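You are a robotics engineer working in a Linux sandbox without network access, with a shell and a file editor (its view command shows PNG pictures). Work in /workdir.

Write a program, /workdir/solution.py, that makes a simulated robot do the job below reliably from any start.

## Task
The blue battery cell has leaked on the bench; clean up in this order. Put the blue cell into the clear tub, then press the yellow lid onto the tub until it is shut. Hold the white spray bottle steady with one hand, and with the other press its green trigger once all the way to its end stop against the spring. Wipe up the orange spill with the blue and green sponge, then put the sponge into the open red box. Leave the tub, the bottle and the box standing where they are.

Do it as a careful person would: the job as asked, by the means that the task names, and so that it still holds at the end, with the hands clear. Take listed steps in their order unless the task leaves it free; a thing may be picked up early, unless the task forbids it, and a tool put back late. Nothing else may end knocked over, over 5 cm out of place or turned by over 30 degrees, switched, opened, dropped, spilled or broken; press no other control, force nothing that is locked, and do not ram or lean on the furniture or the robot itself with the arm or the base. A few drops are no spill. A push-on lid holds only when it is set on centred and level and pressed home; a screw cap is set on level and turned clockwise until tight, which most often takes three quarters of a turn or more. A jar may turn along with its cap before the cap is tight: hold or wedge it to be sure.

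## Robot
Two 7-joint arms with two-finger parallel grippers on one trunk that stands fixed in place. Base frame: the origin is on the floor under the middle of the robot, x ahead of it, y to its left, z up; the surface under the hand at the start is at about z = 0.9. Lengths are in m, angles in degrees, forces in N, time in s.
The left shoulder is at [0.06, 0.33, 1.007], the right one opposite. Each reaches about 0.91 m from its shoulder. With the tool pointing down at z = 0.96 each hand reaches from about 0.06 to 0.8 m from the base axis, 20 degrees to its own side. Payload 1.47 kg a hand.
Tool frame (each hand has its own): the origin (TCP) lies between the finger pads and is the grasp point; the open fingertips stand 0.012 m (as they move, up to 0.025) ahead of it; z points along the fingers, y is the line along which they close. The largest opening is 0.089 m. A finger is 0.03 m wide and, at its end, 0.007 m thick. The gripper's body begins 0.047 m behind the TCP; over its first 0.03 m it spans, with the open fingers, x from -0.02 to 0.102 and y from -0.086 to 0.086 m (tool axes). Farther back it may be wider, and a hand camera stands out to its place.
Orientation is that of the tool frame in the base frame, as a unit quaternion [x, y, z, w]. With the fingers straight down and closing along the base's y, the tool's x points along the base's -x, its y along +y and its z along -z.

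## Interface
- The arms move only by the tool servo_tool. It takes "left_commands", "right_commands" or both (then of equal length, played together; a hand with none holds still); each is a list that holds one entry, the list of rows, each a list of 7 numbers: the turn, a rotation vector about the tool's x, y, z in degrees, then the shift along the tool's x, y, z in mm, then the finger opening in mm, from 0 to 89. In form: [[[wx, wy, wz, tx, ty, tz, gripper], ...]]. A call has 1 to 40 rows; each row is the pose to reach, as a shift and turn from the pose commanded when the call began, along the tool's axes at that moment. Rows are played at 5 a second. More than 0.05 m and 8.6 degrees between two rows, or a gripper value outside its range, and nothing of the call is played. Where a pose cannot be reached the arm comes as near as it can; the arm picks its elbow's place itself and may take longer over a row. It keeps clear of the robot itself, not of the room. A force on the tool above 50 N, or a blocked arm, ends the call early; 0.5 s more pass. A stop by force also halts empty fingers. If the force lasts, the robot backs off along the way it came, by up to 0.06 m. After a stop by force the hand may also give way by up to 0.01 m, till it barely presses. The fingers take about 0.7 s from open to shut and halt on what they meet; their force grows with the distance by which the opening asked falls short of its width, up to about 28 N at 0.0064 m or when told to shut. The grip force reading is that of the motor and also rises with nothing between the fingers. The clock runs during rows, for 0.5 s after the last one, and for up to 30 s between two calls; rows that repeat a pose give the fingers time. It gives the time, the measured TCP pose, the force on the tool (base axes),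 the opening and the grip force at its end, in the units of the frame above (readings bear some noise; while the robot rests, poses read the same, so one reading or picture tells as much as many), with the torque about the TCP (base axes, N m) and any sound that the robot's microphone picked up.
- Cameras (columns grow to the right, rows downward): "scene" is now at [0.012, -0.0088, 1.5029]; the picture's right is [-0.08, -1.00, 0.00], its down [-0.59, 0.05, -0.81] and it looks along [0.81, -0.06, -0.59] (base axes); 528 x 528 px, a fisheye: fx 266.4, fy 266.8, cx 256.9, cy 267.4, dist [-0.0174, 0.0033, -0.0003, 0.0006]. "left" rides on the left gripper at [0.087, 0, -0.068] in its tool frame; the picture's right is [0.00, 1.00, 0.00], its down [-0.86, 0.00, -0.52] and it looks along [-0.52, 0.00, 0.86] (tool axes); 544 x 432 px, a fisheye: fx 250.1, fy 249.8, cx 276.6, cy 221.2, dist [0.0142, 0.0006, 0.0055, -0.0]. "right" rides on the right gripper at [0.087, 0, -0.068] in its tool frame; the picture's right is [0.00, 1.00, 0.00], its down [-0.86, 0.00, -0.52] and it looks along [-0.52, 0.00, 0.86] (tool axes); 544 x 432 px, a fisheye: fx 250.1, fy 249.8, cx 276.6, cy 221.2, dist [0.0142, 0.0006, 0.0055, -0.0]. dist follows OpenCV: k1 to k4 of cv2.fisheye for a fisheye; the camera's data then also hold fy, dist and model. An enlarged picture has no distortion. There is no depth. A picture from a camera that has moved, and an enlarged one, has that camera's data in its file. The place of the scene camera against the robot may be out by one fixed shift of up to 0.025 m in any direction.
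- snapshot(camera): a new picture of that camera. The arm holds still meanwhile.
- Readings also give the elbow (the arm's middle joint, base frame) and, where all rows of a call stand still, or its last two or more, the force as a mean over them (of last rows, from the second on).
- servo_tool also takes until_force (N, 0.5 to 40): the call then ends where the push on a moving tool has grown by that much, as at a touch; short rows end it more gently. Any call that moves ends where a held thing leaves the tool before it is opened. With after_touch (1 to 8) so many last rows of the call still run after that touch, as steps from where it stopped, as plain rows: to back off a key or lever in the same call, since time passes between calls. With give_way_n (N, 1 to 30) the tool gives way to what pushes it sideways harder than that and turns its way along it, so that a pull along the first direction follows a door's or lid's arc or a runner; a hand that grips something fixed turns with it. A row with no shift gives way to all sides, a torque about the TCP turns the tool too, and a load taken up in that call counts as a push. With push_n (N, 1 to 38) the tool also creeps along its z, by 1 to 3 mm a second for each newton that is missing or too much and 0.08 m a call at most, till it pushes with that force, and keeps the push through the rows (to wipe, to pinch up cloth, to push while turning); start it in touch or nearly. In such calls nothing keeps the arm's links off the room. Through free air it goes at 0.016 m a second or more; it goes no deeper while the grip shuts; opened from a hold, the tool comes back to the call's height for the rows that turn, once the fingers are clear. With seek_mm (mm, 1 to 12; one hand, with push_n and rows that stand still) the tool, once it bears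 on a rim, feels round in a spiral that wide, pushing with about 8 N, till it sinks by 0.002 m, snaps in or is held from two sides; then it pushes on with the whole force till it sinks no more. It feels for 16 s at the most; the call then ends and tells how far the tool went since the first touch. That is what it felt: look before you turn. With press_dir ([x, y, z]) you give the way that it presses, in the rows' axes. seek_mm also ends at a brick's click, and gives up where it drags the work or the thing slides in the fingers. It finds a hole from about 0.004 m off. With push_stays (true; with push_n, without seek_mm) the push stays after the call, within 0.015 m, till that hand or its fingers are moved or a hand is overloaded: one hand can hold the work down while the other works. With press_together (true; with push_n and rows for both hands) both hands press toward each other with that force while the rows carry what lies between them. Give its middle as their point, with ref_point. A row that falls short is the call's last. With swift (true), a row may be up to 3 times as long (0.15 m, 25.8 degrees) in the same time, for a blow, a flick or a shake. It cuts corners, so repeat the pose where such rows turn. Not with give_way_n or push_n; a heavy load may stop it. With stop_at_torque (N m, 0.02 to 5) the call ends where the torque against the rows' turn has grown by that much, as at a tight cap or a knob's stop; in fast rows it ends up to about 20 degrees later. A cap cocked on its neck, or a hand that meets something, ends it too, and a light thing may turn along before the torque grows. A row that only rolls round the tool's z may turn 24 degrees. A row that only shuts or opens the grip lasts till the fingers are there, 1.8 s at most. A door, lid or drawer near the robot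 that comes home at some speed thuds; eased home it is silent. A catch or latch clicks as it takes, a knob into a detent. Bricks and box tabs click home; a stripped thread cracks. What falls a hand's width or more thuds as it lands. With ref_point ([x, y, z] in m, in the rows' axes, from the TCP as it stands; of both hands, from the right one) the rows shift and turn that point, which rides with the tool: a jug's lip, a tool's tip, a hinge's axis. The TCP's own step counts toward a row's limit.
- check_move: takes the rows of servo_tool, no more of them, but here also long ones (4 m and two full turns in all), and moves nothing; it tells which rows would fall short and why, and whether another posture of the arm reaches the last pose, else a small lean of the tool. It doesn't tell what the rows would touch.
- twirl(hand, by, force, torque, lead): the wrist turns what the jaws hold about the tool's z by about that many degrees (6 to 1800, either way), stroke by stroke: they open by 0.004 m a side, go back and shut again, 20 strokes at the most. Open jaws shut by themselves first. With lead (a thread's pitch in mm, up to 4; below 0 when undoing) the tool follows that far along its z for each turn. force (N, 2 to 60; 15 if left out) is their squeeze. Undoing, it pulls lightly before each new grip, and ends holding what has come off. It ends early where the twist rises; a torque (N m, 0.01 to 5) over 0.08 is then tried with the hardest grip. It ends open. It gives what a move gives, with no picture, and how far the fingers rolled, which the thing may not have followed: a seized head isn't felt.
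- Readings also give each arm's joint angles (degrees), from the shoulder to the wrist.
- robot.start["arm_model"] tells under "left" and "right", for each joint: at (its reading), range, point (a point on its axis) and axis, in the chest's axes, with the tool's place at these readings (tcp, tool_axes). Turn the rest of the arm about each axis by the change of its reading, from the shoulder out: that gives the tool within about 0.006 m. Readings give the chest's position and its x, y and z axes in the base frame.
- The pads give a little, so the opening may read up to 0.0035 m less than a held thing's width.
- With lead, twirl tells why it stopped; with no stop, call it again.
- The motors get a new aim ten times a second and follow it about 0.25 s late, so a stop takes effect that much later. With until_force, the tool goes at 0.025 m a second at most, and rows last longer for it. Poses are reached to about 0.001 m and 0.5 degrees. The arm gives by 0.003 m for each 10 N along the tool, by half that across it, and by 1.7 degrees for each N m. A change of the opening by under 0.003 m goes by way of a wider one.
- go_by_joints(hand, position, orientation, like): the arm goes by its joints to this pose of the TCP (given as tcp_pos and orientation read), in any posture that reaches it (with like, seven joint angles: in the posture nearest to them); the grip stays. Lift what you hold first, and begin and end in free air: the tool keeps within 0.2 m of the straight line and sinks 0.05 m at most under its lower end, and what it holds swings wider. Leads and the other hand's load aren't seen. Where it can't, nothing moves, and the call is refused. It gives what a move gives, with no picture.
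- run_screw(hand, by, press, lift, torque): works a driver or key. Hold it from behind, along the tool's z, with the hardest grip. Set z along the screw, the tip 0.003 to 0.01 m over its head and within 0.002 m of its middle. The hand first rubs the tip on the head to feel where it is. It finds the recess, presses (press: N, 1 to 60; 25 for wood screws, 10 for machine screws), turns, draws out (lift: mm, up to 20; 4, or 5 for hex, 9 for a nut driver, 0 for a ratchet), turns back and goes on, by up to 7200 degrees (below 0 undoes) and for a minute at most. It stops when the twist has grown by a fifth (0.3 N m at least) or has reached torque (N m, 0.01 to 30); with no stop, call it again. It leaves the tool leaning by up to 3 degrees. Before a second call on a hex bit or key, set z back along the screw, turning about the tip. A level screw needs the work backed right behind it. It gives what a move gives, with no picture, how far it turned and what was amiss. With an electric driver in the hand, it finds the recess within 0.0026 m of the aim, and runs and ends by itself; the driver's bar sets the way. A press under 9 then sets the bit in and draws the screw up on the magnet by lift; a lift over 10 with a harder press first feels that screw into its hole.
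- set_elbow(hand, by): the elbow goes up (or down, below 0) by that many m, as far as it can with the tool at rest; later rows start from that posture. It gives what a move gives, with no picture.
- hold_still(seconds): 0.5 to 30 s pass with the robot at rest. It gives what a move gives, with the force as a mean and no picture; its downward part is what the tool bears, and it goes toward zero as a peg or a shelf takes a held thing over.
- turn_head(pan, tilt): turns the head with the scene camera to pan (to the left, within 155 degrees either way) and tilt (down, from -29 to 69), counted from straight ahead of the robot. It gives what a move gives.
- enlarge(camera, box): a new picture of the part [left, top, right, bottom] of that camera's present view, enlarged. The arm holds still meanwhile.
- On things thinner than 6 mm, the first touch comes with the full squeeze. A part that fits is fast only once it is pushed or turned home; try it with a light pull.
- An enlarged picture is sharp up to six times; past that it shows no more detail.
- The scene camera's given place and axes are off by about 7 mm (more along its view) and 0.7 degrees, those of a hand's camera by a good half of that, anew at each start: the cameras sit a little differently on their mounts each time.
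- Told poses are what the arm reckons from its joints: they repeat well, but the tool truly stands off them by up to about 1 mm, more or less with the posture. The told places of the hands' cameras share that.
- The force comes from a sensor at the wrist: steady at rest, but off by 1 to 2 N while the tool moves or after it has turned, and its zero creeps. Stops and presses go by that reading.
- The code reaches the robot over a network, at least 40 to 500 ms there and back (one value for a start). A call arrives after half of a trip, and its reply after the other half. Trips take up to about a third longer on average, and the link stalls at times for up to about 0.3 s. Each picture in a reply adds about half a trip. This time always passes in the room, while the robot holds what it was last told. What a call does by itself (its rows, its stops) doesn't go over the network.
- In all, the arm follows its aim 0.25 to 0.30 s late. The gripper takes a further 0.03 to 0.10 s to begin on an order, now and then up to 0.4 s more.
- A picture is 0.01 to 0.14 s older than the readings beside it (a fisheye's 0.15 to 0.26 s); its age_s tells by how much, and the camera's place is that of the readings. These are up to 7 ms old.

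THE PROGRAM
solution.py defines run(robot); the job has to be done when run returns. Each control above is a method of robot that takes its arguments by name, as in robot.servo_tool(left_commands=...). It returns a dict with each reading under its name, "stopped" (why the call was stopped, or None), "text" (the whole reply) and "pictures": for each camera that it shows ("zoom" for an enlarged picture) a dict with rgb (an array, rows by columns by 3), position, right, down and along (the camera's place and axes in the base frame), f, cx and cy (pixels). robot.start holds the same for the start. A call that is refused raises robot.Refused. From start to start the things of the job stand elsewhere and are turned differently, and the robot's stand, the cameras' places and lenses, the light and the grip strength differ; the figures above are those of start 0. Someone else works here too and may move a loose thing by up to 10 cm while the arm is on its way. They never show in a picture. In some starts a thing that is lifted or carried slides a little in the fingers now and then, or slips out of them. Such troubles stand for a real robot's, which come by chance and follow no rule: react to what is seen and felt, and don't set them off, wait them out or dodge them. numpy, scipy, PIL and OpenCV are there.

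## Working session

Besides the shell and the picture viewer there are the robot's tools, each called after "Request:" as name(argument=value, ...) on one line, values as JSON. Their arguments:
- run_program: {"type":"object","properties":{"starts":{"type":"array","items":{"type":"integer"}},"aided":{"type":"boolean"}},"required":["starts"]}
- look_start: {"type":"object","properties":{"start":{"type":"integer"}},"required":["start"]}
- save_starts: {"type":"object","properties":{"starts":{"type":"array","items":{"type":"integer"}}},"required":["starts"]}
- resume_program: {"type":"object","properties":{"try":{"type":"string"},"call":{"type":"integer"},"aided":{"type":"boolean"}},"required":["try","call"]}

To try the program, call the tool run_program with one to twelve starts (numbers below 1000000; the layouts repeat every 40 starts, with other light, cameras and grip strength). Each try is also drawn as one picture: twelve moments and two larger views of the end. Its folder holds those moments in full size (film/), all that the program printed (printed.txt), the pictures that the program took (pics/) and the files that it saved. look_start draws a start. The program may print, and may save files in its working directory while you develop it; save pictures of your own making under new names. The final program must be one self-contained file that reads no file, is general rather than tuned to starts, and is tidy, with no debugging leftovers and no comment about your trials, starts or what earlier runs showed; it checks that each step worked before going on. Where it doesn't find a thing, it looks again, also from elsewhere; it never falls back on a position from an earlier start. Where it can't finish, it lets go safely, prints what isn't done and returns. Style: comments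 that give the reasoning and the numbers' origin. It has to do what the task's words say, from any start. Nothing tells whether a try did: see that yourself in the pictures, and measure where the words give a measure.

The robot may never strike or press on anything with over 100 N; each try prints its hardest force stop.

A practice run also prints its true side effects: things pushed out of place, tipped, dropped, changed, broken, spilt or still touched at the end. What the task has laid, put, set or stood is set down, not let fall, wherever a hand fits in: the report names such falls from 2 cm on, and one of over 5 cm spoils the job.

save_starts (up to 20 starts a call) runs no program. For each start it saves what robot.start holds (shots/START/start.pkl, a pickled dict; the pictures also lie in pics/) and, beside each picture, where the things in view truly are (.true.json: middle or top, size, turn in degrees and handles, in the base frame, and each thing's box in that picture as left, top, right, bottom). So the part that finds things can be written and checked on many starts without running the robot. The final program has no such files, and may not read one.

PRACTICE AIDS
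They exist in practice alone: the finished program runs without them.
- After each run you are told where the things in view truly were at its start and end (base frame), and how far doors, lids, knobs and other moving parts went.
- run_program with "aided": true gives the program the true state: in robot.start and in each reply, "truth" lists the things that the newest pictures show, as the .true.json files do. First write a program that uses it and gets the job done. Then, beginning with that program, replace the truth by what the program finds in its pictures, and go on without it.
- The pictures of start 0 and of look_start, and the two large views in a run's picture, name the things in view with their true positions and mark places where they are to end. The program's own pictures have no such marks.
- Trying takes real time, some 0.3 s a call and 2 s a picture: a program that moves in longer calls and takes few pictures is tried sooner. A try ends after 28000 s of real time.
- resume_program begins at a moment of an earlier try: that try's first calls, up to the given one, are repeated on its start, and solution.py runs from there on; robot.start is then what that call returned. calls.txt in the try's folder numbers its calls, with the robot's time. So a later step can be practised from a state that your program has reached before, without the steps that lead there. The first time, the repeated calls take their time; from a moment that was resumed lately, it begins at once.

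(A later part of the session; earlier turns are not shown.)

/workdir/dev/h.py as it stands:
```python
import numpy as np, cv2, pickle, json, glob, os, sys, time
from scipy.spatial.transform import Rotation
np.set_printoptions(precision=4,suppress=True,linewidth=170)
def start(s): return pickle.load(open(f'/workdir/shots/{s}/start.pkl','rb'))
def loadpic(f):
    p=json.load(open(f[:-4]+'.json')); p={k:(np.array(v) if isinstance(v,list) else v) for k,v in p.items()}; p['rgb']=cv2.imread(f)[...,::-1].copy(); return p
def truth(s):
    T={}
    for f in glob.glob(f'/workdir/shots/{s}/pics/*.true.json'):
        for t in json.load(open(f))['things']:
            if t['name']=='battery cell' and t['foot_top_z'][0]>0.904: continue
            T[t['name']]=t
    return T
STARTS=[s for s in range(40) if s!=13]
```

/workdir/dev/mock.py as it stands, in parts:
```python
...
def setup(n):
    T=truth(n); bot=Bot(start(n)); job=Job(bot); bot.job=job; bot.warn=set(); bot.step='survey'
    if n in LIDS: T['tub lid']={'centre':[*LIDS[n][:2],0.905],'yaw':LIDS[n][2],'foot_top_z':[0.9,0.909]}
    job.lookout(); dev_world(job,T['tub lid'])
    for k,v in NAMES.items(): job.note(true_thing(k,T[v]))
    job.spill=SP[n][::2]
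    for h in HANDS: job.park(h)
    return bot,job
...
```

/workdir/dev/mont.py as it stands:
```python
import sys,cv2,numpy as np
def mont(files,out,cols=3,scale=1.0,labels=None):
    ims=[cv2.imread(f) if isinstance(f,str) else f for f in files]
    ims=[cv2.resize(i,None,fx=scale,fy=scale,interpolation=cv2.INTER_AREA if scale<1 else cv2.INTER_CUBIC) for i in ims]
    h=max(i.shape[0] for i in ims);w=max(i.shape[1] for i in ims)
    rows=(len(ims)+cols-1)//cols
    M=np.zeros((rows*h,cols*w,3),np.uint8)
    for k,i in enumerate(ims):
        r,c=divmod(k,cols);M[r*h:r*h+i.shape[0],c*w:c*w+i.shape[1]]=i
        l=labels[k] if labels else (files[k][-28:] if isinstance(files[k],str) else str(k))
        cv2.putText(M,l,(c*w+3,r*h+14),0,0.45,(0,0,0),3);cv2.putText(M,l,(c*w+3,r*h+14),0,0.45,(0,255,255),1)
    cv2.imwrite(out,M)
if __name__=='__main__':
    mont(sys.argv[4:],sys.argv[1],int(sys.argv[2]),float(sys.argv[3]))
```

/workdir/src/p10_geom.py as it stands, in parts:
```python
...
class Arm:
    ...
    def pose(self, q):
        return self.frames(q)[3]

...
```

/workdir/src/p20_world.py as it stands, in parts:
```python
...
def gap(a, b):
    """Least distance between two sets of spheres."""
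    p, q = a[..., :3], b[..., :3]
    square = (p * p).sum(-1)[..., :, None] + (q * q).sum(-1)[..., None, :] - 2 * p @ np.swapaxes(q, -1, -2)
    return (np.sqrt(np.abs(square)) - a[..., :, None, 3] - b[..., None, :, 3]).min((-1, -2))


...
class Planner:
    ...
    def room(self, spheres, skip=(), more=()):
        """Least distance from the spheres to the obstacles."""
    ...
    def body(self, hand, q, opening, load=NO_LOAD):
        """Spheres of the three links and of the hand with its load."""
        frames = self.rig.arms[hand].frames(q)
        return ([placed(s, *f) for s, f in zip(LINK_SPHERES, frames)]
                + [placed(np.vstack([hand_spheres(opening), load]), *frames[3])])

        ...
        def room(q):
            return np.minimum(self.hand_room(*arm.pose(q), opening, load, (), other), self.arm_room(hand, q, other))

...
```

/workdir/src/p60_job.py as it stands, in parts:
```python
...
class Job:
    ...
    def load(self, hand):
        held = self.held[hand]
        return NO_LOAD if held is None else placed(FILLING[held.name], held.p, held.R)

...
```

Request:
run_program(starts=[1,2,3,5,9], aided=true)

```text
start 1: the program ran to its end; ended at 131 s after 53 calls; force stops 0; side effects: pad was laid on the spill, not wiped over it; picture: runs/011_start1/film.png
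truly, at the start (base frame, m): battery cell middle [0.43, 0.075, 0.932], turned 102.0 degrees; sample tub middle [0.614, 0.265, 0.941], turned -109.0 degrees; spray bottle middle [0.485, -0.258, 1.035], turned -28.0 degrees; spray bottle trigger middle [0.452, -0.241, 1.125], turned to -0.0 degrees (shut 0.0, open 20.0); cleaning sponge middle [0.555, -0.15, 0.916]; reject box middle [0.793, 0.108, 0.93], turned 81.0 degrees; tub lid middle [0.42, 0.3, 0.905], turned -90.0 degrees
truly, at the end (base frame, m): battery cell middle [0.43, 0.075, 0.932], turned 102.0 degrees; sample tub middle [0.614, 0.265, 0.941], turned -109.0 degrees; spray bottle middle [0.485, -0.258, 1.035], turned -28.0 degrees; spray bottle trigger middle [0.452, -0.241, 1.125], turned to -0.0 degrees (shut 0.0, open 20.0); cleaning sponge middle [0.555, -0.15, 0.916]; reject box middle [0.793, 0.108, 0.93], turned 81.0 degrees; reject box lid middle [0.724, 0.118, 1.015], turned to 105.0 degrees (shut 0.0, open 105.0); contact arm middle [0.776, -0.15, 1.075], turned to 108.0 degrees (shut 0.0, open 108.0); mode dial middle [0.71, -0.235, 0.962], turned to -0.0 degrees (shut -55.0, open 55.0); cell analyser middle [0.735, -0.22, 0.961], turned -90.0 degrees; start button middle [0.7, -0.303, 0.955], slid to -0.0 (shut 0.0, open 0.004); analyser power switch middle [0.752, -0.303, 0.956], turned to 9.0 degrees (shut 9.0, open -9.0); battery cell middle [0.871, 0.283, 0.94], turned 123.0 degrees; battery cell middle [0.871, 0.303, 0.94], turned 106.0 degrees; battery cell middle [0.871, 0.324, 0.94], turned -137.0 degrees; tub lid middle [0.42, 0.3, 0.905], turned -90.0 degrees
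truly, parts that move: spray bottle trigger turns from 0 (shut) to 20 (open) degrees: -0 at the start, -0 to -0 on the way, -0 at the end; reject box lid turns from 0 (shut) to 105 (open) degrees: 105 at the start, 105 to 105 on the way, 105 at the end; contact arm turns from 0 (shut) to 108 (open) degrees: 108 at the start, 108 to 108 on the way, 108 at the end; mode dial turns from -55 (shut) to 55 (open) degrees: -0 at the start, -0 to -0 on the way, -0 at the end; start button slides from 0 (shut) to 4 (open) mm: -0 at the start, -0 to -0 on the way, -0 at the end; analyser power switch turns from 9 (shut) to -9 (open) degrees: 9 at the start, 9 to 9 on the way, 9 at the end; upper bench drawer slides from 0 (shut) to 290 (open) mm: 0 at the start, 0 to 0 on the way, 0 at the end; lift down button slides from 0 (shut) to 4 (open) mm: -0 at the start, -0 to -0 on the way, -0 at the end
45 3

start 2: the program ran to its end; ended at 133 s after 53 calls; force stops 0; side effects: pad was laid on the spill, not wiped over it; picture: runs/011_start2/film.png
truly, at the start (base frame, m): battery cell middle [0.453, 0.161, 0.932], turned -11.0 degrees; sample tub middle [0.566, 0.295, 0.941], turned -142.0 degrees; spray bottle middle [0.523, -0.303, 1.035], turned -119.0 degrees; spray bottle trigger middle [0.541, -0.271, 1.125], turned to -0.0 degrees (shut 0.0, open 20.0); cleaning sponge middle [0.575, -0.115, 0.916]; reject box middle [0.899, 0.003, 0.93], turned -43.0 degrees; contact arm middle [0.726, -0.2, 1.075], turned to 108.0 degrees (shut 0.0, open 108.0); tub lid middle [0.37, 0.25, 0.905], turned -90.0 degrees; mode dial middle [0.66, -0.285, 0.962], turned to -0.0 degrees (shut -55.0, open 55.0)
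truly, at the end (base frame, m): battery cell middle [0.453, 0.161, 0.932], turned -11.0 degrees; sample tub middle [0.566, 0.295, 0.941], turned -142.0 degrees; spray bottle middle [0.523, -0.303, 1.035], turned -119.0 degrees; spray bottle trigger middle [0.541, -0.271, 1.125], turned to -0.0 degrees (shut 0.0, open 20.0); cleaning sponge middle [0.575, -0.115, 0.916]; reject box middle [0.899, 0.003, 0.93], turned -43.0 degrees; tub lid middle [0.37, 0.25, 0.905], turned -90.0 degrees; short honeycomb tray middle [0.785, 0.31, 0.911], turned -90.0 degrees; upper bench drawer middle [0.395, 0.55, 0.745], slid to 0.0 (shut 0.0, open 0.29); battery cell middle [0.803, 0.345, 0.94], turned -32.0 degrees; battery cell middle [0.803, 0.366, 0.94], turned -72.0 degrees; battery cell middle [0.803, 0.386, 0.94], turned 108.0 degrees; battery cell middle [0.821, 0.315, 0.94], turned 142.0 degrees; battery cell middle [0.821, 0.294, 0.94], turned -133.0 degrees; battery cell middle [0.821, 0.335, 0.94], turned 147.0 degrees; battery cell middle [0.821, 0.274, 0.94], turned -137.0 degrees
truly, parts that move: spray bottle trigger turns from 0 (shut) to 20 (open) degrees: -0 at the start, -0 to -0 on the way, -0 at the end; contact arm turns from 0 (shut) to 108 (open) degrees: 108 at the start, 108 to 108 on the way, 108 at the end; mode dial turns from -55 (shut) to 55 (open) degrees: -0 at the start, -0 to -0 on the way, -0 at the end; start button slides from 0 (shut) to 4 (open) mm: -0 at the start, -0 to -0 on the way, -0 at the end; bench scale tare button slides from 0 (shut) to 2 (open) mm: -0 at the start, -0 to -0 on the way, -0 at the end; upper bench drawer slides from 0 (shut) to 290 (open) mm: 0 at the start, 0 to 0 on the way, 0 at the end; air valve turns from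 90 (shut) to 0 (open) degrees: 0 at the start, 0 to 0 on the way, 0 at the end; lower bench drawer slides from 0 (shut) to 290 (open) mm: 0 at the start, 0 to 0 on the way, 0 at the end
44 2

start 3: the program ran to its end; ended at 130 s after 52 calls; force stops 0; side effects: pad was laid on the spill, not wiped over it; picture: runs/011_start3/film.png
truly, at the start (base frame, m): battery cell middle [0.682, 0.079, 0.932], turned 126.0 degrees; sample tub middle [0.725, 0.321, 0.941], turned 115.0 degrees; spray bottle middle [0.603, -0.341, 1.035], turned -2.0 degrees; spray bottle trigger middle [0.567, -0.34, 1.125], turned to -0.0 degrees (shut 0.0, open 20.0); cleaning sponge middle [0.673, -0.253, 0.916]; reject box middle [0.886, -0.022, 0.93], turned 142.0 degrees; tub lid middle [0.52, 0.2, 0.905], turned -90.0 degrees
truly, at the end (base frame, m): battery cell middle [0.682, 0.079, 0.932], turned 126.0 degrees; sample tub middle [0.725, 0.321, 0.941], turned 115.0 degrees; spray bottle middle [0.603, -0.341, 1.035], turned -2.0 degrees; spray bottle trigger middle [0.567, -0.34, 1.125], turned to -0.0 degrees (shut 0.0, open 20.0); cleaning sponge middle [0.673, -0.253, 0.916]; reject box middle [0.886, -0.022, 0.93], turned 142.0 degrees
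truly, parts that move: spray bottle trigger turns from 0 (shut) to 20 (open) degrees: -0 at the start, -0 to -0 on the way, -0 at the end; upper bench drawer slides from 0 (shut) to 290 (open) mm: 0 at the start, 0 to 0 on the way, 0 at the end; air valve turns from 90 (shut) to 0 (open) degrees: 0 at the start, 0 to 0 on the way, 0 at the end; reject box lid turns from 0 (shut) to 105 (open) degrees: 105 at the start, 105 to 105 on the way, 105 at the end; contact arm turns from 0 (shut) to 108 (open) degrees: 108 at the start, 108 to 108 on the way, 108 at the end; mode dial turns from -55 (shut) to 55 (open) degrees: -0 at the start, -0 to -0 on the way, -0 at the end; start button slides from 0 (shut) to 4 (open) mm: -0 at the start, -0 to -0 on the way, -0 at the end; analyser power switch turns from 9 (shut) to -9 (open) degrees: 9 at the start, 9 to 9 on the way, 9 at the end
44 3

start 5: the program ran to its end; ended at 134 s after 55 calls; force stops 0; side effects: pad was laid on the spill, not wiped over it; picture: runs/011_start5/film.png
truly, at the start (base frame, m): battery cell middle [0.437, 0.22, 0.932], turned 27.0 degrees; sample tub middle [0.646, 0.462, 0.941], turned 141.0 degrees; spray bottle middle [0.373, -0.206, 1.035], turned -168.0 degrees; spray bottle trigger middle [0.409, -0.198, 1.125], turned to -0.0 degrees (shut 0.0, open 20.0); cleaning sponge middle [0.607, 0.118, 0.916]; reject box middle [0.814, 0.129, 0.93], turned 86.0 degrees; tub lid middle [0.42, 0.3, 0.905], turned -90.0 degrees; reject box lid middle [0.744, 0.134, 1.015], turned to 105.0 degrees (shut 0.0, open 105.0); contact arm middle [0.776, -0.15, 1.075], turned to 108.0 degrees (shut 0.0, open 108.0); mode dial middle [0.71, -0.235, 0.962], turned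 to -0.0 degrees (shut -55.0, open 55.0)
truly, at the end (base frame, m): battery cell middle [0.437, 0.22, 0.932], turned 27.0 degrees; sample tub middle [0.646, 0.462, 0.941], turned 141.0 degrees; spray bottle middle [0.373, -0.206, 1.035], turned -168.0 degrees; spray bottle trigger middle [0.409, -0.198, 1.125], turned to -0.0 degrees (shut 0.0, open 20.0); cleaning sponge middle [0.607, 0.118, 0.916]; reject box middle [0.814, 0.129, 0.93], turned 86.0 degrees; battery cell middle [0.853, 0.436, 0.94], turned 108.0 degrees; battery cell middle [0.853, 0.416, 0.94], turned -72.0 degrees; battery cell middle [0.853, 0.395, 0.94], turned -32.0 degrees; battery cell middle [0.871, 0.385, 0.94], turned 147.0 degrees; short honeycomb tray middle [0.835, 0.36, 0.911], turned -90.0 degrees; battery cell middle [0.871, 0.365, 0.94], turned 142.0 degrees; battery cell middle [0.871, 0.344, 0.94], turned -133.0 degrees; battery cell middle [0.871, 0.324, 0.94], turned -137.0 degrees; air valve middle [0.702, 0.8, 0.954], turned to 0.0 degrees (shut 90.0, open 0.0); emergency stop middle [0.955, 0.57, 0.99], slid to 0.0 (shut 0.0, open 0.008)
truly, parts that move: spray bottle trigger turns from 0 (shut) to 20 (open) degrees: -0 at the start, -0 to -0 on the way, -0 at the end; reject box lid turns from 0 (shut) to 105 (open) degrees: 105 at the start, 105 to 105 on the way, 105 at the end; contact arm turns from 0 (shut) to 108 (open) degrees: 108 at the start, 108 to 108 on the way, 108 at the end; mode dial turns from -55 (shut) to 55 (open) degrees: -0 at the start, -0 to -0 on the way, -0 at the end; lift down button slides from 0 (shut) to 4 (open) mm: -0 at the start, -0 to -0 on the way, -0 at the end; air valve turns from 90 (shut) to 0 (open) degrees: 0 at the start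, 0 to 0 on the way, 0 at the end; lift up button slides from 0 (shut) to 4 (open) mm: -0 at the start, -0 to -0 on the way, -0 at the end; start button slides from 0 (shut) to 4 (open) mm: -0 at the start, -0 to -0 on the way, -0 at the end
45 2

start 9: the program ran to its end; ended at 133 s after 61 calls; force stops 0; side effects: pad was laid on the spill, not wiped over it; picture: runs/011_start9/film.png
truly, at the start (base frame, m): battery cell middle [0.548, 0.186, 0.932], turned -174.0 degrees; sample tub middle [0.665, 0.376, 0.941], turned 125.0 degrees; spray bottle middle [0.521, -0.428, 1.035], turned -14.0 degrees; spray bottle trigger middle [0.486, -0.419, 1.125], turned to -0.0 degrees (shut 0.0, open 20.0); cleaning sponge middle [0.468, -0.184, 0.916]; reject box middle [0.693, 0.072, 0.93], turned -170.0 degrees; tub lid middle [0.47, 0.25, 0.905], turned -90.0 degrees
truly, at the end (base frame, m): battery cell middle [0.548, 0.186, 0.932], turned -174.0 degrees; sample tub middle [0.665, 0.376, 0.941], turned 125.0 degrees; spray bottle middle [0.521, -0.428, 1.035], turned -14.0 degrees; spray bottle trigger middle [0.486, -0.419, 1.125], turned to -0.0 degrees (shut 0.0, open 20.0); cleaning sponge middle [0.468, -0.184, 0.916]; reject box middle [0.693, 0.072, 0.93], turned -170.0 degrees; tub lid middle [0.47, 0.25, 0.905], turned -90.0 degrees
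truly, parts that move: spray bottle trigger turns from 0 (shut) to 20 (open) degrees: -0 at the start, -0 to -0 on the way, -0 at the end; mode dial turns from -55 (shut) to 55 (open) degrees: -0 at the start, -0 to -0 on the way, -0 at the end; start button slides from 0 (shut) to 4 (open) mm: -0 at the start, -0 to -0 on the way, -0 at the end; contact arm turns from 0 (shut) to 108 (open) degrees: 108 at the start, 108 to 108 on the way, 108 at the end; reject box lid turns from 0 (shut) to 105 (open) degrees: 105 at the start, 105 to 105 on the way, 105 at the end; analyser power switch turns from 9 (shut) to -9 (open) degrees: 9 at the start, 9 to 9 on the way, 9 at the end; upper bench drawer slides from 0 (shut) to 290 (open) mm: 0 at the start, 0 to 0 on the way, 0 at the end; air valve turns from 90 (shut) to 0 (open) degrees: 0 at the start, 0 to 0 on the way, 0 at the end
51 2
```

```bash
cd /workdir/dev && cat > t.py <<'E'
from mock import *
bot,job=setup(1); arm=job.rig.arms['left']; hand='left'
rows=[]
for s in (1,2,3,5,9):
    for tag,ok,q0,q,q1,dt,qr in pickle.load(open(f'../runs/011_start{s}/legs.pkl','rb')):
        Q=np.linspace(q0,q,40); p,R=arm.pose(Q); line=p[-1]-p[0]
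        off=np.linalg.norm(p-p[0]-np.clip((p-p[0])@line/(line@line),0,1)[:,None]*line,axis=1).max()
        off2=np.linalg.norm(p-np.linspace(p[0],p[-1],40),axis=1).max()
        rot=np.degrees(Rotation.from_matrix(R[0].T@R[-1]).magnitude())
        r=(s,tag,ok,np.round(q0),np.round(q),p[-1].round(2),'off %.3f %.3f sink %.3f rot %.0f dq %.0f err %.0f dt %.1f'%(off,off2,min(p[0,2],p[-1,2])-p[:,2].min(),rot,np.abs(q-q0).max(),np.abs(q1-q).max(),dt))
        rows.append((ok,off,off2,rot,np.abs(q-q0).max(),np.abs(q1-q).max(),dt))
        if not ok or tag!='plain' or np.abs(q1-q).max()>12: print(*r)
A=np.array(rows); print(np.percentile(A[A[:,0]==1],[10,50,90,97,100],axis=0))
E
python3 t.py
```

```text
1 plain 0 [ 40.  -7.  -6. 107. -10.  31.  -6.] [ -15.  -30.   76.  163.  101.  -41. -110.] [0.4  0.25 1.  ] off 0.106 0.165 sink 0.000 rot 58 dq 111 err 111 dt 0.0
1 again 0 [ 40.  -7.  -6. 107. -10.  31.  -6.] [ -15.  -30.   76.  163.  101.  -41. -110.] [0.4  0.25 1.  ] off 0.106 0.165 sink 0.000 rot 58 dq 111 err 111 dt 0.0
1 part0.5 1 [ 40.  -7.  -6. 107. -10.  31.  -6.] [ 13. -18.  35. 135.  45.  -5. -58.] [ 0.47 -0.04  1.15] off 0.043 0.045 sink 0.000 rot 21 dq 55 err 4 dt 2.7
1 part0.8 1 [ 14. -18.  34. 135.  41.  -5. -55.] [ -4. -25.  59. 152.  78. -26. -89.] [0.45 0.1  1.05] off 0.008 0.017 sink 0.000 rot 30 dq 37 err 2 dt 2.4
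1 part1.0 0 [ -5. -26.  60. 152.  77. -26. -87.] [ -15.  -30.   76.  163.  101.  -41. -110.] [0.4  0.25 1.  ] off 0.008 0.009 sink 0.000 rot 31 dq 24 err 24 dt 0.0
1 plain 1 [  44.  -69.  -26.  152.  146.  -66. -124.] [  68.  -69.  -48.  108.   48.   55. -123.] [0.4  0.38 1.47] off 0.133 0.190 sink 0.000 rot 140 dq 122 err 47 dt 4.4
1 plain 1 [ 12. -56. -32. 169. 159.  25.  44.] [ 67. -75. -54. 136. 145. -12.  90.] [0.49 0.31 1.16] off 0.019 0.036 sink 0.000 rot 65 dq 56 err 70 dt 4.0
2 plain 0 [ 77. -55. -58. 135. -98.  27.  21.] [  98.  -61.  -85.  155. -145.  -57.  -18.] [0.13 0.13 1.07] off 0.113 0.113 sink 0.000 rot 121 dq 84 err 84 dt 0.0
2 again 0 [ 77. -55. -58. 135. -98.  27.  21.] [  98.  -61.  -85.  155. -145.  -57.  -18.] [0.13 0.13 1.07] off 0.113 0.113 sink 0.000 rot 121 dq 84 err 84 dt 0.0
2 part0.5 1 [ 77. -55. -58. 135. -98.  27.  21.] [  87.  -58.  -71.  145. -121.  -15.    2.] [0.39 0.08 1.12] off 0.029 0.029 sink 0.000 rot 61 dq 42 err 1 dt 2.8
2 part0.8 1 [  88.  -59.  -71.  145. -122.  -14.    2.] [  94.  -60.  -79.  151. -136.  -40.  -10.] [0.23 0.08 1.09] off 0.012 0.012 sink 0.000 rot 38 dq 26 err 0 dt 1.7
2 part1.0 1 [  94.  -60.  -79.  151. -136.  -40.  -10.] [  98.  -61.  -85.  155. -145.  -57.  -18.] [0.13 0.13 1.07] off 0.006 0.006 sink 0.000 rot 25 dq 17 err 1 dt 1.4
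3 plain 0 [  56.  -49.  -21.   72.  -33.  151. -138.] [ 36.  14.   5.  65.  87.  46. -63.] [ 0.5  -0.19  1.45] off 0.125 0.152 sink 0.000 rot 119 dq 120 err 120 dt 0.0
3 again 0 [  56.  -49.  -21.   72.  -33.  151. -138.] [ 36.  14.   5.  65.  87.  46. -63.] [ 0.5  -0.19  1.45] off 0.125 0.152 sink 0.000 rot 119 dq 120 err 120 dt 0.0
3 part0.5 1 [  56.  -49.  -21.   72.  -33.  151. -138.] [  46.  -17.   -8.   69.   27.   99. -100.] [0.28 0.03 1.43] off 0.025 0.026 sink 0.000 rot 40 dq 60 err 0 dt 2.6
3 part0.8 0 [  46.  -17.   -8.   68.   27.   99. -100.] [ 40.   2.  -0.  67.  63.  67. -78.] [ 0.36 -0.15  1.47] off 0.021 0.023 sink 0.000 rot 52 dq 36 err 36 dt 0.0
3 plain 1 [-37.  -7.  91. 115.  16.  39.  83.] [ -5. -52.  49. 153.  50. -18. 138.] [0.42 0.09 1.24] off 0.060 0.097 sink 0.013 rot 105 dq 58 err 37 dt 2.7
3 plain 1 [-148.  -69.   75.   75.   79.  101.  150.] [-100.  -92.   78.  104.   20.   30.  138.] [0.71 0.27 1.11] off 0.016 0.083 sink 0.014 rot 108 dq 71 err 55 dt 3.2
3 plain 1 [  22.  -45.   -4.  144.  148.  -70. -100.] [-31. -66.  39. 144. 144. -16.  90.] [0.39 0.35 1.23] off 0.020 0.020 sink 0.000 rot 179 dq 190 err 89 dt 5.5
3 plain 1 [  -1.  -37.   40.  121.   43.   67. -112.] [-28. -63.  15. 140. -28.  12. -10.] [0.4  0.35 1.4 ] off 0.102 0.116 sink 0.000 rot 120 dq 102 err 58 dt 3.6
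3 plain 1 [ 28. -58.  -4. 134. -86.  51.  24.] [ -54.  -72.  -38.  161. -123.  -35.  126.] [0.23 0.53 1.19] off 0.093 0.094 sink 0.000 rot 91 dq 102 err 13 dt 2.9
5 plain 0 [-93. -42. -18. 123.  18. 123. -95.] [-135.  -75.  -10.  131.   51.  125. -102.] [0.17 0.44 1.24] off 0.019 0.019 sink 0.000 rot 46 dq 42 err 42 dt 0.0
5 again 0 [-93. -42. -18. 123.  18. 123. -95.] [-135.  -75.  -10.  131.   51.  125. -102.] [0.17 0.44 1.24] off 0.019 0.019 sink 0.000 rot 46 dq 42 err 42 dt 0.0
5 part0.5 1 [-93. -42. -18. 123.  18. 123. -95.] [-114.  -59.  -14.  127.   34.  124.  -99.] [0.11 0.44 1.21] off 0.004 0.004 sink 0.000 rot 25 dq 21 err 6 dt 1.6
5 part0.8 1 [-108.  -60.  -15.  128.   33.  121.  -94.] [-126.  -69.  -11.  129.   44.  125. -101.] [0.14 0.44 1.23] off 0.003 0.003 sink 0.000 rot 14 dq 19 err 7 dt 1.1
5 part1.0 1 [-120.  -70.  -12.  130.   42.  121.  -96.] [-135.  -75.  -10.  131.   51.  125. -102.] [0.17 0.44 1.24] off 0.002 0.002 sink 0.000 rot 9 dq 15 err 7 dt 1.1
9 plain 0 [  56.  -49.  -21.   72.  -33.  151. -138.] [  60.  -10.  -15.   80.  -90.   79. -167.] [0.53 0.21 1.52] off 0.086 0.088 sink 0.000 rot 103 dq 72 err 72 dt 0.0
9 again 0 [  56.  -49.  -21.   72.  -33.  151. -138.] [  60.  -10.  -15.   80.  -90.   79. -167.] [0.53 0.21 1.52] off 0.086 0.088 sink 0.000 rot 103 dq 72 err 72 dt 0.0
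9 part0.5 1 [  56.  -49.  -21.   72.  -33.  151. -138.] [  58.  -30.  -18.   76.  -62.  115. -152.] [0.38 0.44 1.43] off 0.013 0.013 sink 0.000 rot 45 dq 36 err 4 dt 1.9
9 part0.8 1 [  55.  -29.  -17.   76.  -60.  113. -153.] [  59.  -18.  -16.   79.  -79.   93. -161.] [0.48 0.33 1.5 ] off 0.011 0.012 sink 0.000 rot 35 dq 20 err 5 dt 1.2
9 part1.0 1 [  54.  -18.  -13.   78.  -77.   92. -161.] [  60.  -10.  -15.   80.  -90.   79. -167.] [0.53 0.21 1.52] off 0.006 0.007 sink 0.000 rot 26 dq 13 err 1 dt 1.3
9 plain 1 [-12. -29.  39. 128. -48.   9.  -5.] [  7.  41.  58. 143. -50. -56.  -6.] [ 0.14 -0.2   1.02] off 0.124 0.132 sink 0.022 rot 110 dq 70 err 182 dt 4.5
9 plain 1 [  57.  -12.    9.  132.  112.   23. -131.] [ 19.  24.  16. 101.  43. -46.  -6.] [0.72 0.1  1.19] off 0.080 0.082 sink 0.020 rot 101 dq 125 err 25 dt 3.0
[[  1.       0.0092   0.0119  29.4368  24.3148   0.4065   1.6   ]
 [  1.       0.0441   0.0587  84.8163  69.579    1.5602   2.6   ]
 [  1.       0.1217   0.1329 148.1316 145.3612   5.814    4.1   ]
 [  1.       0.1434   0.1694 169.9628 199.064   31.4961   5.452 ]
 [  1.       0.1743   0.2255 179.8548 278.5321 182.3349   7.2   ]]
```

```bash
cd /workdir && cat runs/010_start*/log.txt | grep go_by | sed 's/.* w [0-9.]* [0-9.]* //' | awk '{print int($1/3)*3}' | sort -n | uniq -c; grep go_by runs/010_start*/log.txt | awk '{s=$0; sub(/.* w [0-9.]* [0-9.]* /,"",s); if (s+0>11) print substr($0,1,140)}'; sed -n 1,200p runs/010_start2/log.txt | awk '/== wipe/,/Traceback/' | cut -c1-190
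```

```text
    425 0
    115 3
     14 6
      3 9
      3 15
      3 18
      3 24
      2 30
      1 57
      1 69
      1 78
runs/010_start10/log.txt:15 go_by r 25.5 [0.1604, -0.5003, 1.3196] F [0.0, 0.4, 0.0] w 0.0888 0.0 31.0 
runs/010_start10/log.txt:39 go_by l 66.7 [0.1595, 0.5004, 1.3198] F [0.1, 0.0, 0.2] w 0.0281 0.1 26.0 
runs/010_start10/log.txt:124 go_by l 224.0 [0.1601, 0.4987, 1.3201] F [-1.2, -0.5, -0.1] w 0.0 22.3 26.0 
runs/010_start2/log.txt:118 go_by r 216.4 [0.1593, -0.4995, 1.3201] F [0.1, 0.1, 0.0] w 0.0596 0.0 25.0 
runs/010_start20/log.txt:13 go_by r 21.6 [0.6555, -0.3156, 1.2248] F [-0.5, 0.4, -0.1] w 0.0888 0.1 59.0 
runs/010_start20/log.txt:101 go_by r 152.7 [0.1601, -0.4996, 1.3196] F [-0.7, -0.2, -0.5] w 0.0888 0.0 32.0 
runs/010_start25/log.txt:80 go_by r 137.0 [0.8036, -0.0849, 1.1314] F [0.6, -0.6, 1.2] w 0.0242 27.6 69.0 stopped (right hand): the force on
runs/010_start25/log.txt:85 go_by r 153.3 [0.8129, -0.0939, 1.0379] F [-2.1, 5.1, 0.3] w 0.0316 27.7 20.0  heard: thud stops so far: 1, the 
runs/010_start25/log.txt:86 go_by r 155.1 [0.8777, -0.0812, 1.0147] F [-2.7, -1.1, 2.9] w 0.0359 27.8 16.0  stops so far: 1, the hardest at 
runs/010_start34/log.txt:68 go_by r 125.2 [0.3951, -0.4683, 1.2468] F [0.3, -0.1, 0.4] w 0.028 0.0 15.0 
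runs/010_start34/log.txt:79 go_by r 145.7 [0.2113, -0.5861, 1.1961] F [0.4, 0.5, -0.3] w 0.0 22.3 15.0 
runs/010_start34/log.txt:112 go_by r 187.1 [0.3143, -0.6032, 1.2216] F [0.6, 0.2, -0.3] w 0.0 22.5 20.0 
runs/010_start7/log.txt:104 go_by r 167.9 [0.6056, 0.2087, 1.1089] F [0.1, 0.5, -0.6] w 0.0 22.8 80.0 
runs/010_start9/log.txt:84 go_by r 125.4 [0.5076, -0.1296, 1.1565] F [-2.2, -1.9, -0.5] w 0.0241 19.8 19.0 stopped (right hand): the force o
== wipe
120 go_by r 218.6 [0.16, -0.4997, 1.3209] F [0.0, 0.0, 0.0] w 0.0596 0.0 0.0 
121 go_by l 221.9 [0.8086, 0.0319, 1.0615] F [0.4, -3.7, -2.5] w 0.0 19.3 4.0 
122 snapshot {'camera': 'left'}
123 go_by l 225.7 [0.1599, 0.5005, 1.3197] F [0.5, -2.7, -1.3] w 0.0 19.5 1.0 
124 go_by r 228.4 [0.5173, -0.0812, 1.0255] F [0.1, -0.1, -0.2] w 0.0596 0.0 4.0 
125 snapshot {'camera': 'right'}
      spill points 200
126 go_by r 233.0 [0.526, -0.1434, 1.0438] F [0.0, 0.0, 0.1] w 0.0596 0.1 5.0 
127 snapshot {'camera': 'right'}
128 servo r 245.7 [0.5261, -0.1434, 1.0437] F [-0.2, -0.1, 0.1] w 0.0856 0.2  
129 go_by r 249.4 [0.529, -0.1104, 1.0055] F [-0.1, -0.2, 0.1] w 0.0856 0.1 3.0 
130 snapshot {'camera': 'right'}
131 servo r 251.2 [0.5325, -0.1116, 0.9851] F [0.1, -0.2, 0.2] w 0.0856 0.1  
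132 servo r 254.1 [0.5407, -0.1131, 0.9362] F [-0.2, -0.2, 0.2] w 0.0856 0.1  
133 servo r 255.8 [0.5406, -0.1122, 0.9393] F [-1.7, 0.0, 3.9] w 0.0404 6.4  
134 servo r 257.6 [0.5282, -0.1115, 1.0058] F [0.2, 0.0, -0.1] w 0.04 4.5  
      moved cleaning sponge [0.576, -0.116, 0.916] -> [0.565, -0.115, 0.978] tilt None yaw None 
135 go_by r 259.4 [0.4144, 0.003, 0.9762] F [0.0, 0.0, -0.3] w 0.04 4.8 4.0 
      moved cleaning sponge [0.565, -0.115, 0.978] -> [0.45, 0.012, 0.948] tilt None yaw None 
136 servo r 260.6 [0.4166, 0.0016, 0.9764] F [-0.1, -0.1, -0.1] w 0.04 4.6  
      moved cleaning sponge [0.45, 0.012, 0.948] -> [0.452, 0.011, 0.949] tilt None yaw None 
137 servo r 262.1 [0.4163, 0.0022, 0.9552] F [0.0, -0.1, -0.1] w 0.04 4.8  
      moved cleaning sponge [0.452, 0.011, 0.949] -> [0.452, 0.012, 0.927] tilt None yaw None 
138 servo r 264.6 [0.4166, 0.0023, 0.9428] F [0.1, -0.1, 1.9] w 0.04 5.0  stopped in row 8 (right hand): the force on the tool changed by as much as was asked; the commanded pose now lies on
      moved cleaning sponge [0.452, 0.012, 0.927] -> [0.453, 0.012, 0.917] tilt None yaw None 
```

```bash
cd /workdir && for s in 2 3 34 6; do echo "## $s"; awk '/== box/,/Traceback/' runs/010_start$s/log.txt | cut -c1-210 | head -24; done
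```

```text
## 2
== box_the_sponge
150 go_by r 288.3 [0.7786, -0.1116, 1.1388] F [0.0, 0.1, -0.6] w 0.0396 4.8 2.0 
      moved cleaning sponge [0.517, -0.14, 1.001] -> [0.797, -0.112, 1.096] tilt None yaw None 
151 go_by r 290.4 [0.8674, 0.0068, 1.0582] F [-0.4, 0.4, -0.7] w 0.0396 4.4 2.0 
      moved cleaning sponge [0.797, -0.112, 1.096] -> [0.893, 0.015, 1.02] tilt None yaw None 
152 snapshot {'camera': 'right'}
153 servo r 292.0 [0.8687, 0.0048, 1.0584] F [-0.3, 0.1, -0.5] w 0.0396 4.0  
154 servo r 294.2 [0.8686, 0.0047, 1.0021] F [-0.3, 0.1, -0.2] w 0.0396 4.4  
      moved cleaning sponge [0.894, 0.013, 1.02] -> [0.894, 0.013, 0.964] tilt None yaw None 
155 servo r 297.0 [0.8681, 0.0052, 0.9868] F [-0.4, -0.2, 1.3] w 0.0396 4.4  stopped in row 10 (right hand): the force on the tool changed by as much as was asked; the commanded pose now lies on th
      moved cleaning sponge [0.894, 0.013, 0.964] -> [0.894, 0.013, 0.95] tilt None yaw None 
156 servo r 298.5 [0.8682, 0.0051, 0.9852] F [0.0, -0.1, -0.4] w 0.0628 0.7  
      moved cleaning sponge [0.894, 0.013, 0.95] -> [0.89, 0.012, 0.952] tilt None yaw None 
157 servo r 300.4 [0.8687, 0.0056, 1.0578] F [-0.1, 0.0, -0.1] w 0.0628 0.6  
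      moved cleaning sponge [0.89, 0.012, 0.952] -> [0.89, 0.013, 1.024] tilt None yaw None 
158 go_by r 302.4 [0.8072, -0.0261, 1.0616] F [-0.3, 0.0, -0.4] w 0.0628 0.6 1.0 
      moved cleaning sponge [0.89, 0.013, 1.024] -> [0.814, -0.03, 1.022] tilt None yaw None 
159 snapshot {'camera': 'right'}
Traceback (most recent call last):
## 3
== box_the_sponge
167 go_by l 257.3 [0.8542, 0.1575, 1.2032] F [-2.3, -2.0, -1.3] w 0.0389 2.6 2.0 
      moved cleaning sponge [0.607, -0.005, 0.99] -> [0.889, 0.161, 1.16] tilt None yaw None 
168 go_by l 259.6 [0.856, 0.0154, 1.0599] F [-3.4, -2.4, -2.2] w 0.0389 3.1 3.0 
      moved cleaning sponge [0.889, 0.161, 1.16] -> [0.878, -0.016, 1.02] tilt None yaw None 
169 snapshot {'camera': 'left'}
170 servo l 261.6 [0.856, 0.0134, 1.0593] F [-3.0, -2.5, -2.1] w 0.0389 2.8  
      moved cleaning sponge [0.877, -0.016, 1.02] -> [0.877, -0.018, 1.018] tilt None yaw None 
171 servo l 263.4 [0.8558, 0.0138, 1.0021] F [-3.4, -2.4, -2.1] w 0.0389 2.7  
      moved cleaning sponge [0.877, -0.018, 1.018] -> [0.877, -0.017, 0.961] tilt None yaw None 
172 servo l 266.1 [0.8557, 0.0149, 0.9851] F [-0.5, 0.4, 1.8] w 0.0389 3.0  stopped in row 10 (left hand): the force on the tool changed by as much as was asked; the commanded pose now lies on the
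      moved cleaning sponge [0.877, -0.017, 0.961] -> [0.877, -0.018, 0.949] tilt None yaw None 
173 servo l 267.2 [0.8556, 0.014, 0.9845] F [0.1, -0.1, 0.7] w 0.0629 0.9  
      moved cleaning sponge [0.877, -0.018, 0.949] -> [0.872, -0.015, 0.952] tilt None yaw None 
174 servo l 268.9 [0.8556, 0.0133, 1.0589] F [0.5, 0.2, -0.2] w 0.0629 1.1  
      moved cleaning sponge [0.872, -0.015, 0.952] -> [0.872, -0.015, 1.023] tilt None yaw None 
175 go_by l 270.9 [0.8111, 0.0257, 1.2241] F [-0.1, 0.1, 0.0] w 0.0629 0.3 0.0 
      moved cleaning sponge [0.872, -0.015, 1.023] -> [0.829, 0.003, 1.185] tilt None yaw None 
176 go_by l 272.3 [0.8007, 0.0277, 1.0581] F [0.6, 0.0, 1.1] w 0.0629 0.4 2.0 
      moved cleaning sponge [0.829, 0.003, 1.185] -> [0.812, 0.015, 1.012] tilt None yaw None 
177 snapshot {'camera': 'left'}
Traceback (most recent call last):
## 34
== box_the_sponge
162 go_by r 282.3 [0.6997, -0.1534, 1.2648] F [0.4, 0.4, -0.3] w 0.0392 4.4 1.0 
      moved cleaning sponge [0.399, -0.305, 1.019] -> [0.74, -0.164, 1.237] tilt None yaw None 
163 go_by r 284.2 [0.8087, -0.1846, 1.058] F [0.3, 1.2, 0.2] w 0.0392 3.5 1.0 
      moved cleaning sponge [0.74, -0.164, 1.237] -> [0.829, -0.214, 1.022] tilt None yaw None 
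164 snapshot {'camera': 'right'}
165 servo r 285.5 [0.8079, -0.1834, 1.0593] F [0.3, 0.6, 0.1] w 0.0392 4.0  
      moved cleaning sponge [0.829, -0.213, 1.023] -> [0.828, -0.212, 1.024] tilt None yaw None 
166 servo r 287.4 [0.8075, -0.1839, 1.002] F [0.4, 0.7, 0.1] w 0.0392 3.5  
      moved cleaning sponge [0.828, -0.212, 1.024] -> [0.828, -0.212, 0.966] tilt None yaw None 
167 servo r 290.4 [0.8073, -0.1829, 0.9828] F [-0.2, -0.1, 1.3] w 0.0392 4.5  stopped in row 10 (right hand): the force on the tool changed by as much as was asked; the commanded pose now lies on th
      moved cleaning sponge [0.828, -0.212, 0.966] -> [0.829, -0.212, 0.95] tilt None yaw None 
168 servo r 291.5 [0.8073, -0.183, 0.9827] F [-0.1, 0.1, 0.0] w 0.0632 0.2  
      moved cleaning sponge [0.829, -0.212, 0.95] -> [0.826, -0.211, 0.952] tilt None yaw None 
169 servo r 293.3 [0.8085, -0.1846, 1.0579] F [-0.1, -0.2, -0.4] w 0.0632 0.0  
      moved cleaning sponge [0.826, -0.211, 0.952] -> [0.818, -0.202, 1.023] tilt None yaw None 
170 go_by r 294.5 [0.7945, -0.1225, 1.1181] F [0.4, -0.5, -0.8] w 0.0632 0.2 4.0 
      moved cleaning sponge [0.818, -0.202, 1.023] -> [0.807, -0.136, 1.082] tilt None yaw None 
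171 go_by r 297.3 [0.784, -0.2269, 1.0858] F [-0.2, -0.2, -0.2] w 0.0632 0.1 5.0 
      moved cleaning sponge [0.807, -0.136, 1.082] -> [0.839, -0.197, 0.949] tilt None yaw None 
172 snapshot {'camera': 'right'}
173 go_by r 301.2 [0.1604, -0.4997, 1.3204] F [-0.3, 0.2, -0.4] w 0.0632 0.0 0.0 
174 snapshot {'camera': 'scene'}
## 6
== box_the_sponge
129 go_by r 195.3 [0.5845, -0.4283, 1.2] F [-2.1, 0.3, -2.6] w 0.0391 3.6 10.0 
      moved cleaning sponge [0.488, -0.344, 1.001] -> [0.588, -0.451, 1.157] tilt None yaw None 
130 go_by r 196.5 [0.5842, -0.4288, 1.06] F [-2.1, 0.8, -2.6] w 0.0391 3.6 2.0 
      moved cleaning sponge [0.588, -0.451, 1.157] -> [0.588, -0.451, 1.017] tilt None yaw None 
131 snapshot {'camera': 'right'}
132 servo r 197.6 [0.5847, -0.4285, 1.0598] F [-2.1, 0.6, -2.2] w 0.0391 3.7  
133 servo r 199.4 [0.5853, -0.4266, 1.0112] F [-1.4, 0.8, 9.5] w 0.0394 4.7  
      moved cleaning sponge [0.588, -0.451, 1.017] -> [0.591, -0.455, 0.993] tilt None yaw None 
134 servo r 200.8 [0.5864, -0.4261, 1.0134] F [0.4, -0.1, 8.5] w 0.0394 3.9  stopped in row 4 (right hand): the force on the tool changed by as much as was asked; the commanded pose now lies on the
      moved cleaning sponge [0.591, -0.455, 0.993] -> [0.592, -0.455, 0.996] tilt None yaw None 
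135 servo r 202.9 [0.5863, -0.4261, 1.0145] F [-1.0, -0.2, 3.3] w 0.0636 1.7  
      moved cleaning sponge [0.592, -0.455, 0.996] -> [0.592, -0.45, 1.007] tilt None yaw None 
136 servo r 204.3 [0.5834, -0.4305, 1.0547] F [0.5, 0.1, -0.5] w 0.0636 1.8  
      moved cleaning sponge [0.592, -0.45, 1.007] -> [0.592, -0.454, 1.038] tilt None yaw None 
137 go_by r 205.7 [0.5669, -0.3092, 1.0346] F [0.5, 0.1, 1.1] w 0.0632 0.7 2.0 
      moved cleaning sponge [0.592, -0.454, 1.038] -> [0.606, -0.345, 1.014] tilt None yaw None 
138 snapshot {'camera': 'right'}
Traceback (most recent call last):
```

```bash
cd /workdir/dev && cat > t.py <<'E'
from mock import *
bot,job=setup(1); arm=job.rig.arms['left']; hand='left'; P=job.plan
rows=[]
for s in (1,2,3,5,9):
    for tag,ok,q0,q,q1,dt,qr in pickle.load(open(f'../runs/011_start{s}/legs.pkl','rb')):
        if tag=='again': continue
        Q=np.linspace(q0,q,40)
        upper,fore,wrist,fist=P.body(hand,Q,0.089); f11=fist[...,-11:,:]
        a=gap(np.concatenate([wrist,fist],-2),upper); b=gap(fist,fore[...,:4,:]); c=P.room(np.concatenate([fore,wrist,fist],-2),list(P.obstacles),P.trunk); d=gap(fist,fore[...,4:,:]); 
        e=gap(np.concatenate([upper,fore,wrist,fist],-2),np.concatenate(P.body('right',qr,0.089)))
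        bad=(not ok) or np.abs(q1-q).max()>12
        rows.append((bad,a.min(),b.min(),c.min(),d.min(),e.min(),np.abs(Q[:,5]).min(),np.abs(Q[:,1]).min(),np.abs(q-q0).max(),q[5],q0[5]))
        if bad: print(ok,np.round(q0),np.round(q),np.round(q1),np.round(rows[-1][1:7],3))
A=np.array(rows); G=A[A[:,0]==0]; print(np.percentile(G,[0,3,10,25,50],axis=0)); print(len(G),(G[:,6]<5).sum(),(A[:,6]<5).sum(),(G[:,9]<0).sum(),(A[:,9]<0).sum())
E
python3 t.py
```

```text
0 [ 40.  -7.  -6. 107. -10.  31.  -6.] [ -15.  -30.   76.  163.  101.  -41. -110.] [ 40.  -7.  -6. 107. -10.  31.  -6.] [ 0.042  0.059  0.051 -0.002  0.336  0.457]
0 [ -5. -26.  60. 152.  77. -26. -87.] [ -15.  -30.   76.  163.  101.  -41. -110.] [ -5. -26.  60. 152.  77. -26. -87.] [ 0.042  0.059  0.051 -0.002  0.34  25.6  ]
1 [  44.  -69.  -26.  152.  146.  -66. -124.] [  68.  -69.  -48.  108.   48.   55. -123.] [  22.  -26.  -50.  106.   95.  101. -136.] [ 0.05   0.019  0.053 -0.03   0.569  0.674]
1 [ 12. -56. -32. 169. 159.  25.  44.] [ 67. -75. -54. 136. 145. -12.  90.] [ 47. -62. -43. 152.  90.  10. 160.] [0.041 0.094 0.01  0.024 0.52  0.099]
0 [ 77. -55. -58. 135. -98.  27.  21.] [  98.  -61.  -85.  155. -145.  -57.  -18.] [ 77. -55. -58. 135. -98.  27.  21.] [ 0.037  0.034  0.017 -0.019  0.393  0.705]
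0 [  56.  -49.  -21.   72.  -33.  151. -138.] [ 36.  14.   5.  65.  87.  46. -63.] [  56.  -49.  -21.   72.  -33.  151. -138.] [ 0.169  0.022  0.05  -0.011  0.3   46.378]
0 [  46.  -17.   -8.   68.   27.   99. -100.] [ 40.   2.  -0.  67.  63.  67. -78.] [  46.  -17.   -8.   68.   27.   99. -100.] [ 0.307  0.108  0.051  0.034  0.304 67.303]
1 [-37.  -7.  91. 115.  16.  39.  83.] [ -5. -52.  49. 153.  50. -18. 138.] [ 27. -30.  32. 144.  74. -43. 101.] [0.106 0.087 0.03  0.019 0.289 0.7  ]
1 [-148.  -69.   75.   75.   79.  101.  150.] [-100.  -92.   78.  104.   20.   30.  138.] [-98. -64.  91. 102. -34.  34. 174.] [ 0.262  0.106  0.031  0.033  0.266 30.362]
1 [  22.  -45.   -4.  144.  148.  -70. -100.] [-31. -66.  39. 144. 144. -16.  90.] [ 57. -40.  -8. 152.  80. -79. 133.] [ 0.072  0.014  0.034 -0.035  0.369 16.295]
1 [  -1.  -37.   40.  121.   43.   67. -112.] [-28. -63.  15. 140. -28.  12. -10.] [ 28. -58.  -4. 134. -86.  51.  24.] [ 0.149  0.115  0.053  0.039  0.267 11.527]
1 [ 28. -58.  -4. 134. -86.  51.  24.] [ -54.  -72.  -38.  161. -123.  -35.  126.] [ -67.  -65.  -35.  163. -111.  -46.  115.] [0.034 0.067 0.04  0.004 0.342 0.598]
0 [-93. -42. -18. 123.  18. 123. -95.] [-135.  -75.  -10.  131.   51.  125. -102.] [-93. -42. -18. 123.  18. 123. -95.] [  0.066   0.078   0.025   0.015   0.337 123.4  ]
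0 [  56.  -49.  -21.   72.  -33.  151. -138.] [  60.  -10.  -15.   80.  -90.   79. -167.] [  56.  -49.  -21.   72.  -33.  151. -138.] [ 0.17   0.022  0.053 -0.011  0.461 78.899]
1 [-12. -29.  39. 128. -48.   9.  -5.] [  7.  41.  58. 143. -50. -56.  -6.] [  61.   -4.    6.  144.  133.   61. -145.] [ 0.128  0.035  0.055 -0.019  0.1    0.713]
1 [  57.  -12.    9.  132.  112.   23. -131.] [ 19.  24.  16. 101.  43. -46.  -6.] [  1.  29.  41.  99.  42. -52. -17.] [ 0.177  0.051  0.05  -0.007  0.165  0.227]
[[  0.       0.0233  -0.0023   0.0103  -0.0461   0.0333   0.0158   0.0015   8.1238 -71.8966 -78.9   ]
 [  0.       0.0368   0.0169   0.02    -0.0281   0.0801   0.2538   0.0527  13.7466 -59.294  -58.243 ]
 [  0.       0.063    0.0335   0.0278  -0.0108   0.1596   0.7503   0.2174  24.1912 -10.3466 -15.38  ]
 [  0.       0.1188   0.0814   0.05     0.0153   0.3179  24.       2.2232  44.4778  34.8058  36.025 ]
 [  0.       0.1876   0.1075   0.0509   0.0334   0.3953  52.7144  21.9     68.9291  69.1287  72.1   ]]
208 29 37 26 35
```

```bash
cd /workdir && ls runs/010_start2/pics | tail -12; awk '/== box/,/Traceback/' runs/010_start1/log.txt | cut -c1-170 | head -24;  awk '/== box/,/Traceback/' runs/010_start7/log.txt | cut -c1-170 | head -24; python3 dev/mont.py dev/m.png 3 1 $(ls runs/010_start2/pics/*right.png | tail -3) $(ls runs/010_start1/pics/*.png | tail -3 | head -2) $(ls runs/010_start7/pics/*.png | tail -2 | head -1)
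```

```text
162_right.json
162_right.png
182_right.json
182_right.png
183_scene.json
183_scene.png
186_right.json
186_right.png
194_right.json
194_right.png
198_scene.json
198_scene.png
== box_the_sponge
170 go_by l 279.8 [0.6577, -0.035, 1.2478] F [-0.3, 0.2, -0.5] w 0.0387 3.5 3.0 
      moved cleaning sponge [0.555, 0.086, 0.994] -> [0.668, -0.043, 1.197] tilt None yaw None 
171 go_by l 281.2 [0.8085, 0.1234, 1.0662] F [0.6, 0.1, 0.5] w 0.0387 4.3 1.0 
      moved cleaning sponge [0.668, -0.043, 1.197] -> [0.817, 0.121, 1.014] tilt None yaw None 
172 snapshot {'camera': 'left'}
      moved cleaning sponge [0.817, 0.121, 1.014] -> [0.817, 0.121, 1.016] tilt None yaw None 
173 servo l 282.6 [0.8088, 0.1226, 1.0689] F [-0.5, -0.1, 0.0] w 0.0387 3.7  
      moved cleaning sponge [0.817, 0.121, 1.016] -> [0.818, 0.12, 1.017] tilt None yaw None 
174 servo l 284.6 [0.8083, 0.1223, 1.0136] F [-0.2, 0.2, 0.2] w 0.0387 3.8  
      moved cleaning sponge [0.818, 0.12, 1.017] -> [0.818, 0.12, 0.962] tilt None yaw None 
175 servo l 285.9 [0.8083, 0.1223, 1.0116] F [0.9, -0.3, -0.1] w 0.0387 3.3  stopped in row 2 (left hand): the force on the tool changed by as much as was asked; the comm
      moved cleaning sponge [0.818, 0.12, 0.962] -> [0.818, 0.12, 0.96] tilt None yaw None 
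176 servo l 287.1 [0.8086, 0.1225, 1.0125] F [-0.1, -0.2, 0.0] w 0.0628 0.1  
      moved cleaning sponge [0.818, 0.12, 0.96] -> [0.816, 0.116, 0.952] tilt None yaw None 
177 servo l 288.6 [0.8086, 0.1223, 1.0685] F [0.3, -0.2, -0.2] w 0.0628 0.1  
178 go_by l 291.8 [0.6202, 0.0084, 1.2566] F [0.0, -0.1, 0.2] w 0.0628 0.0 2.0 
179 go_by l 293.4 [0.7084, 0.0255, 1.0343] F [-0.2, -0.3, -0.1] w 0.0628 0.2 1.0 
180 snapshot {'camera': 'left'}
181 go_by l 295.1 [0.6668, -0.0139, 1.0768] F [-0.8, -0.3, -0.3] w 0.0628 0.1 0.0 
182 go_by l 300.2 [0.16, 0.5001, 1.3199] F [0.3, -0.4, -0.4] w 0.0628 0.1 1.0 
183 snapshot {'camera': 'scene'}
== box_the_sponge
164 go_by l 261.8 [0.3539, 0.503, 1.1479] F [-0.2, 0.4, -0.8] w 0.0389 4.4 2.0 
      moved cleaning sponge [0.386, 0.519, 1.005] -> [0.345, 0.523, 1.107] tilt None yaw None 
165 go_by l 263.2 [0.4851, 0.5204, 1.2117] F [-0.1, 0.5, -0.6] w 0.0389 4.6 8.0 
      moved cleaning sponge [0.345, 0.523, 1.107] -> [0.497, 0.536, 1.17] tilt None yaw None 
166 go_by l 265.0 [0.5411, 0.5639, 1.0546] F [0.0, 0.7, -0.3] w 0.0389 4.6 1.0 
      moved cleaning sponge [0.497, 0.536, 1.17] -> [0.535, 0.574, 1.01] tilt None yaw None 
167 snapshot {'camera': 'left'}
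168 servo l 266.2 [0.5425, 0.5643, 1.0551] F [-0.2, 0.7, -0.6] w 0.0389 4.4  
169 servo l 268.1 [0.5418, 0.5641, 0.9984] F [-0.4, 0.7, -0.6] w 0.0389 4.5  
      moved cleaning sponge [0.536, 0.574, 1.01] -> [0.535, 0.574, 0.954] tilt None yaw None 
170 servo l 270.8 [0.5417, 0.564, 0.9764] F [0.1, -0.4, 0.5] w 0.0389 4.3  
      moved cleaning sponge [0.535, 0.574, 0.954] -> [0.535, 0.577, 0.936] tilt None yaw None 
171 servo l 272.0 [0.5417, 0.564, 0.9764] F [-0.1, -0.1, 0.1] w 0.0629 0.0  
      moved cleaning sponge [0.535, 0.577, 0.936] -> [0.538, 0.569, 0.92] tilt None yaw None 
172 servo l 273.7 [0.5423, 0.5638, 1.0552] F [-0.1, -0.1, -0.2] w 0.0629 0.1  
173 go_by l 275.9 [0.5079, 0.6316, 1.0863] F [-0.1, -0.1, -0.3] w 0.0629 0.0 2.0 
174 snapshot {'camera': 'left'}
175 go_by l 278.5 [0.1607, 0.4996, 1.3203] F [-0.1, -0.6, 0.4] w 0.0629 0.0 0.0 
176 snapshot {'camera': 'scene'}
```

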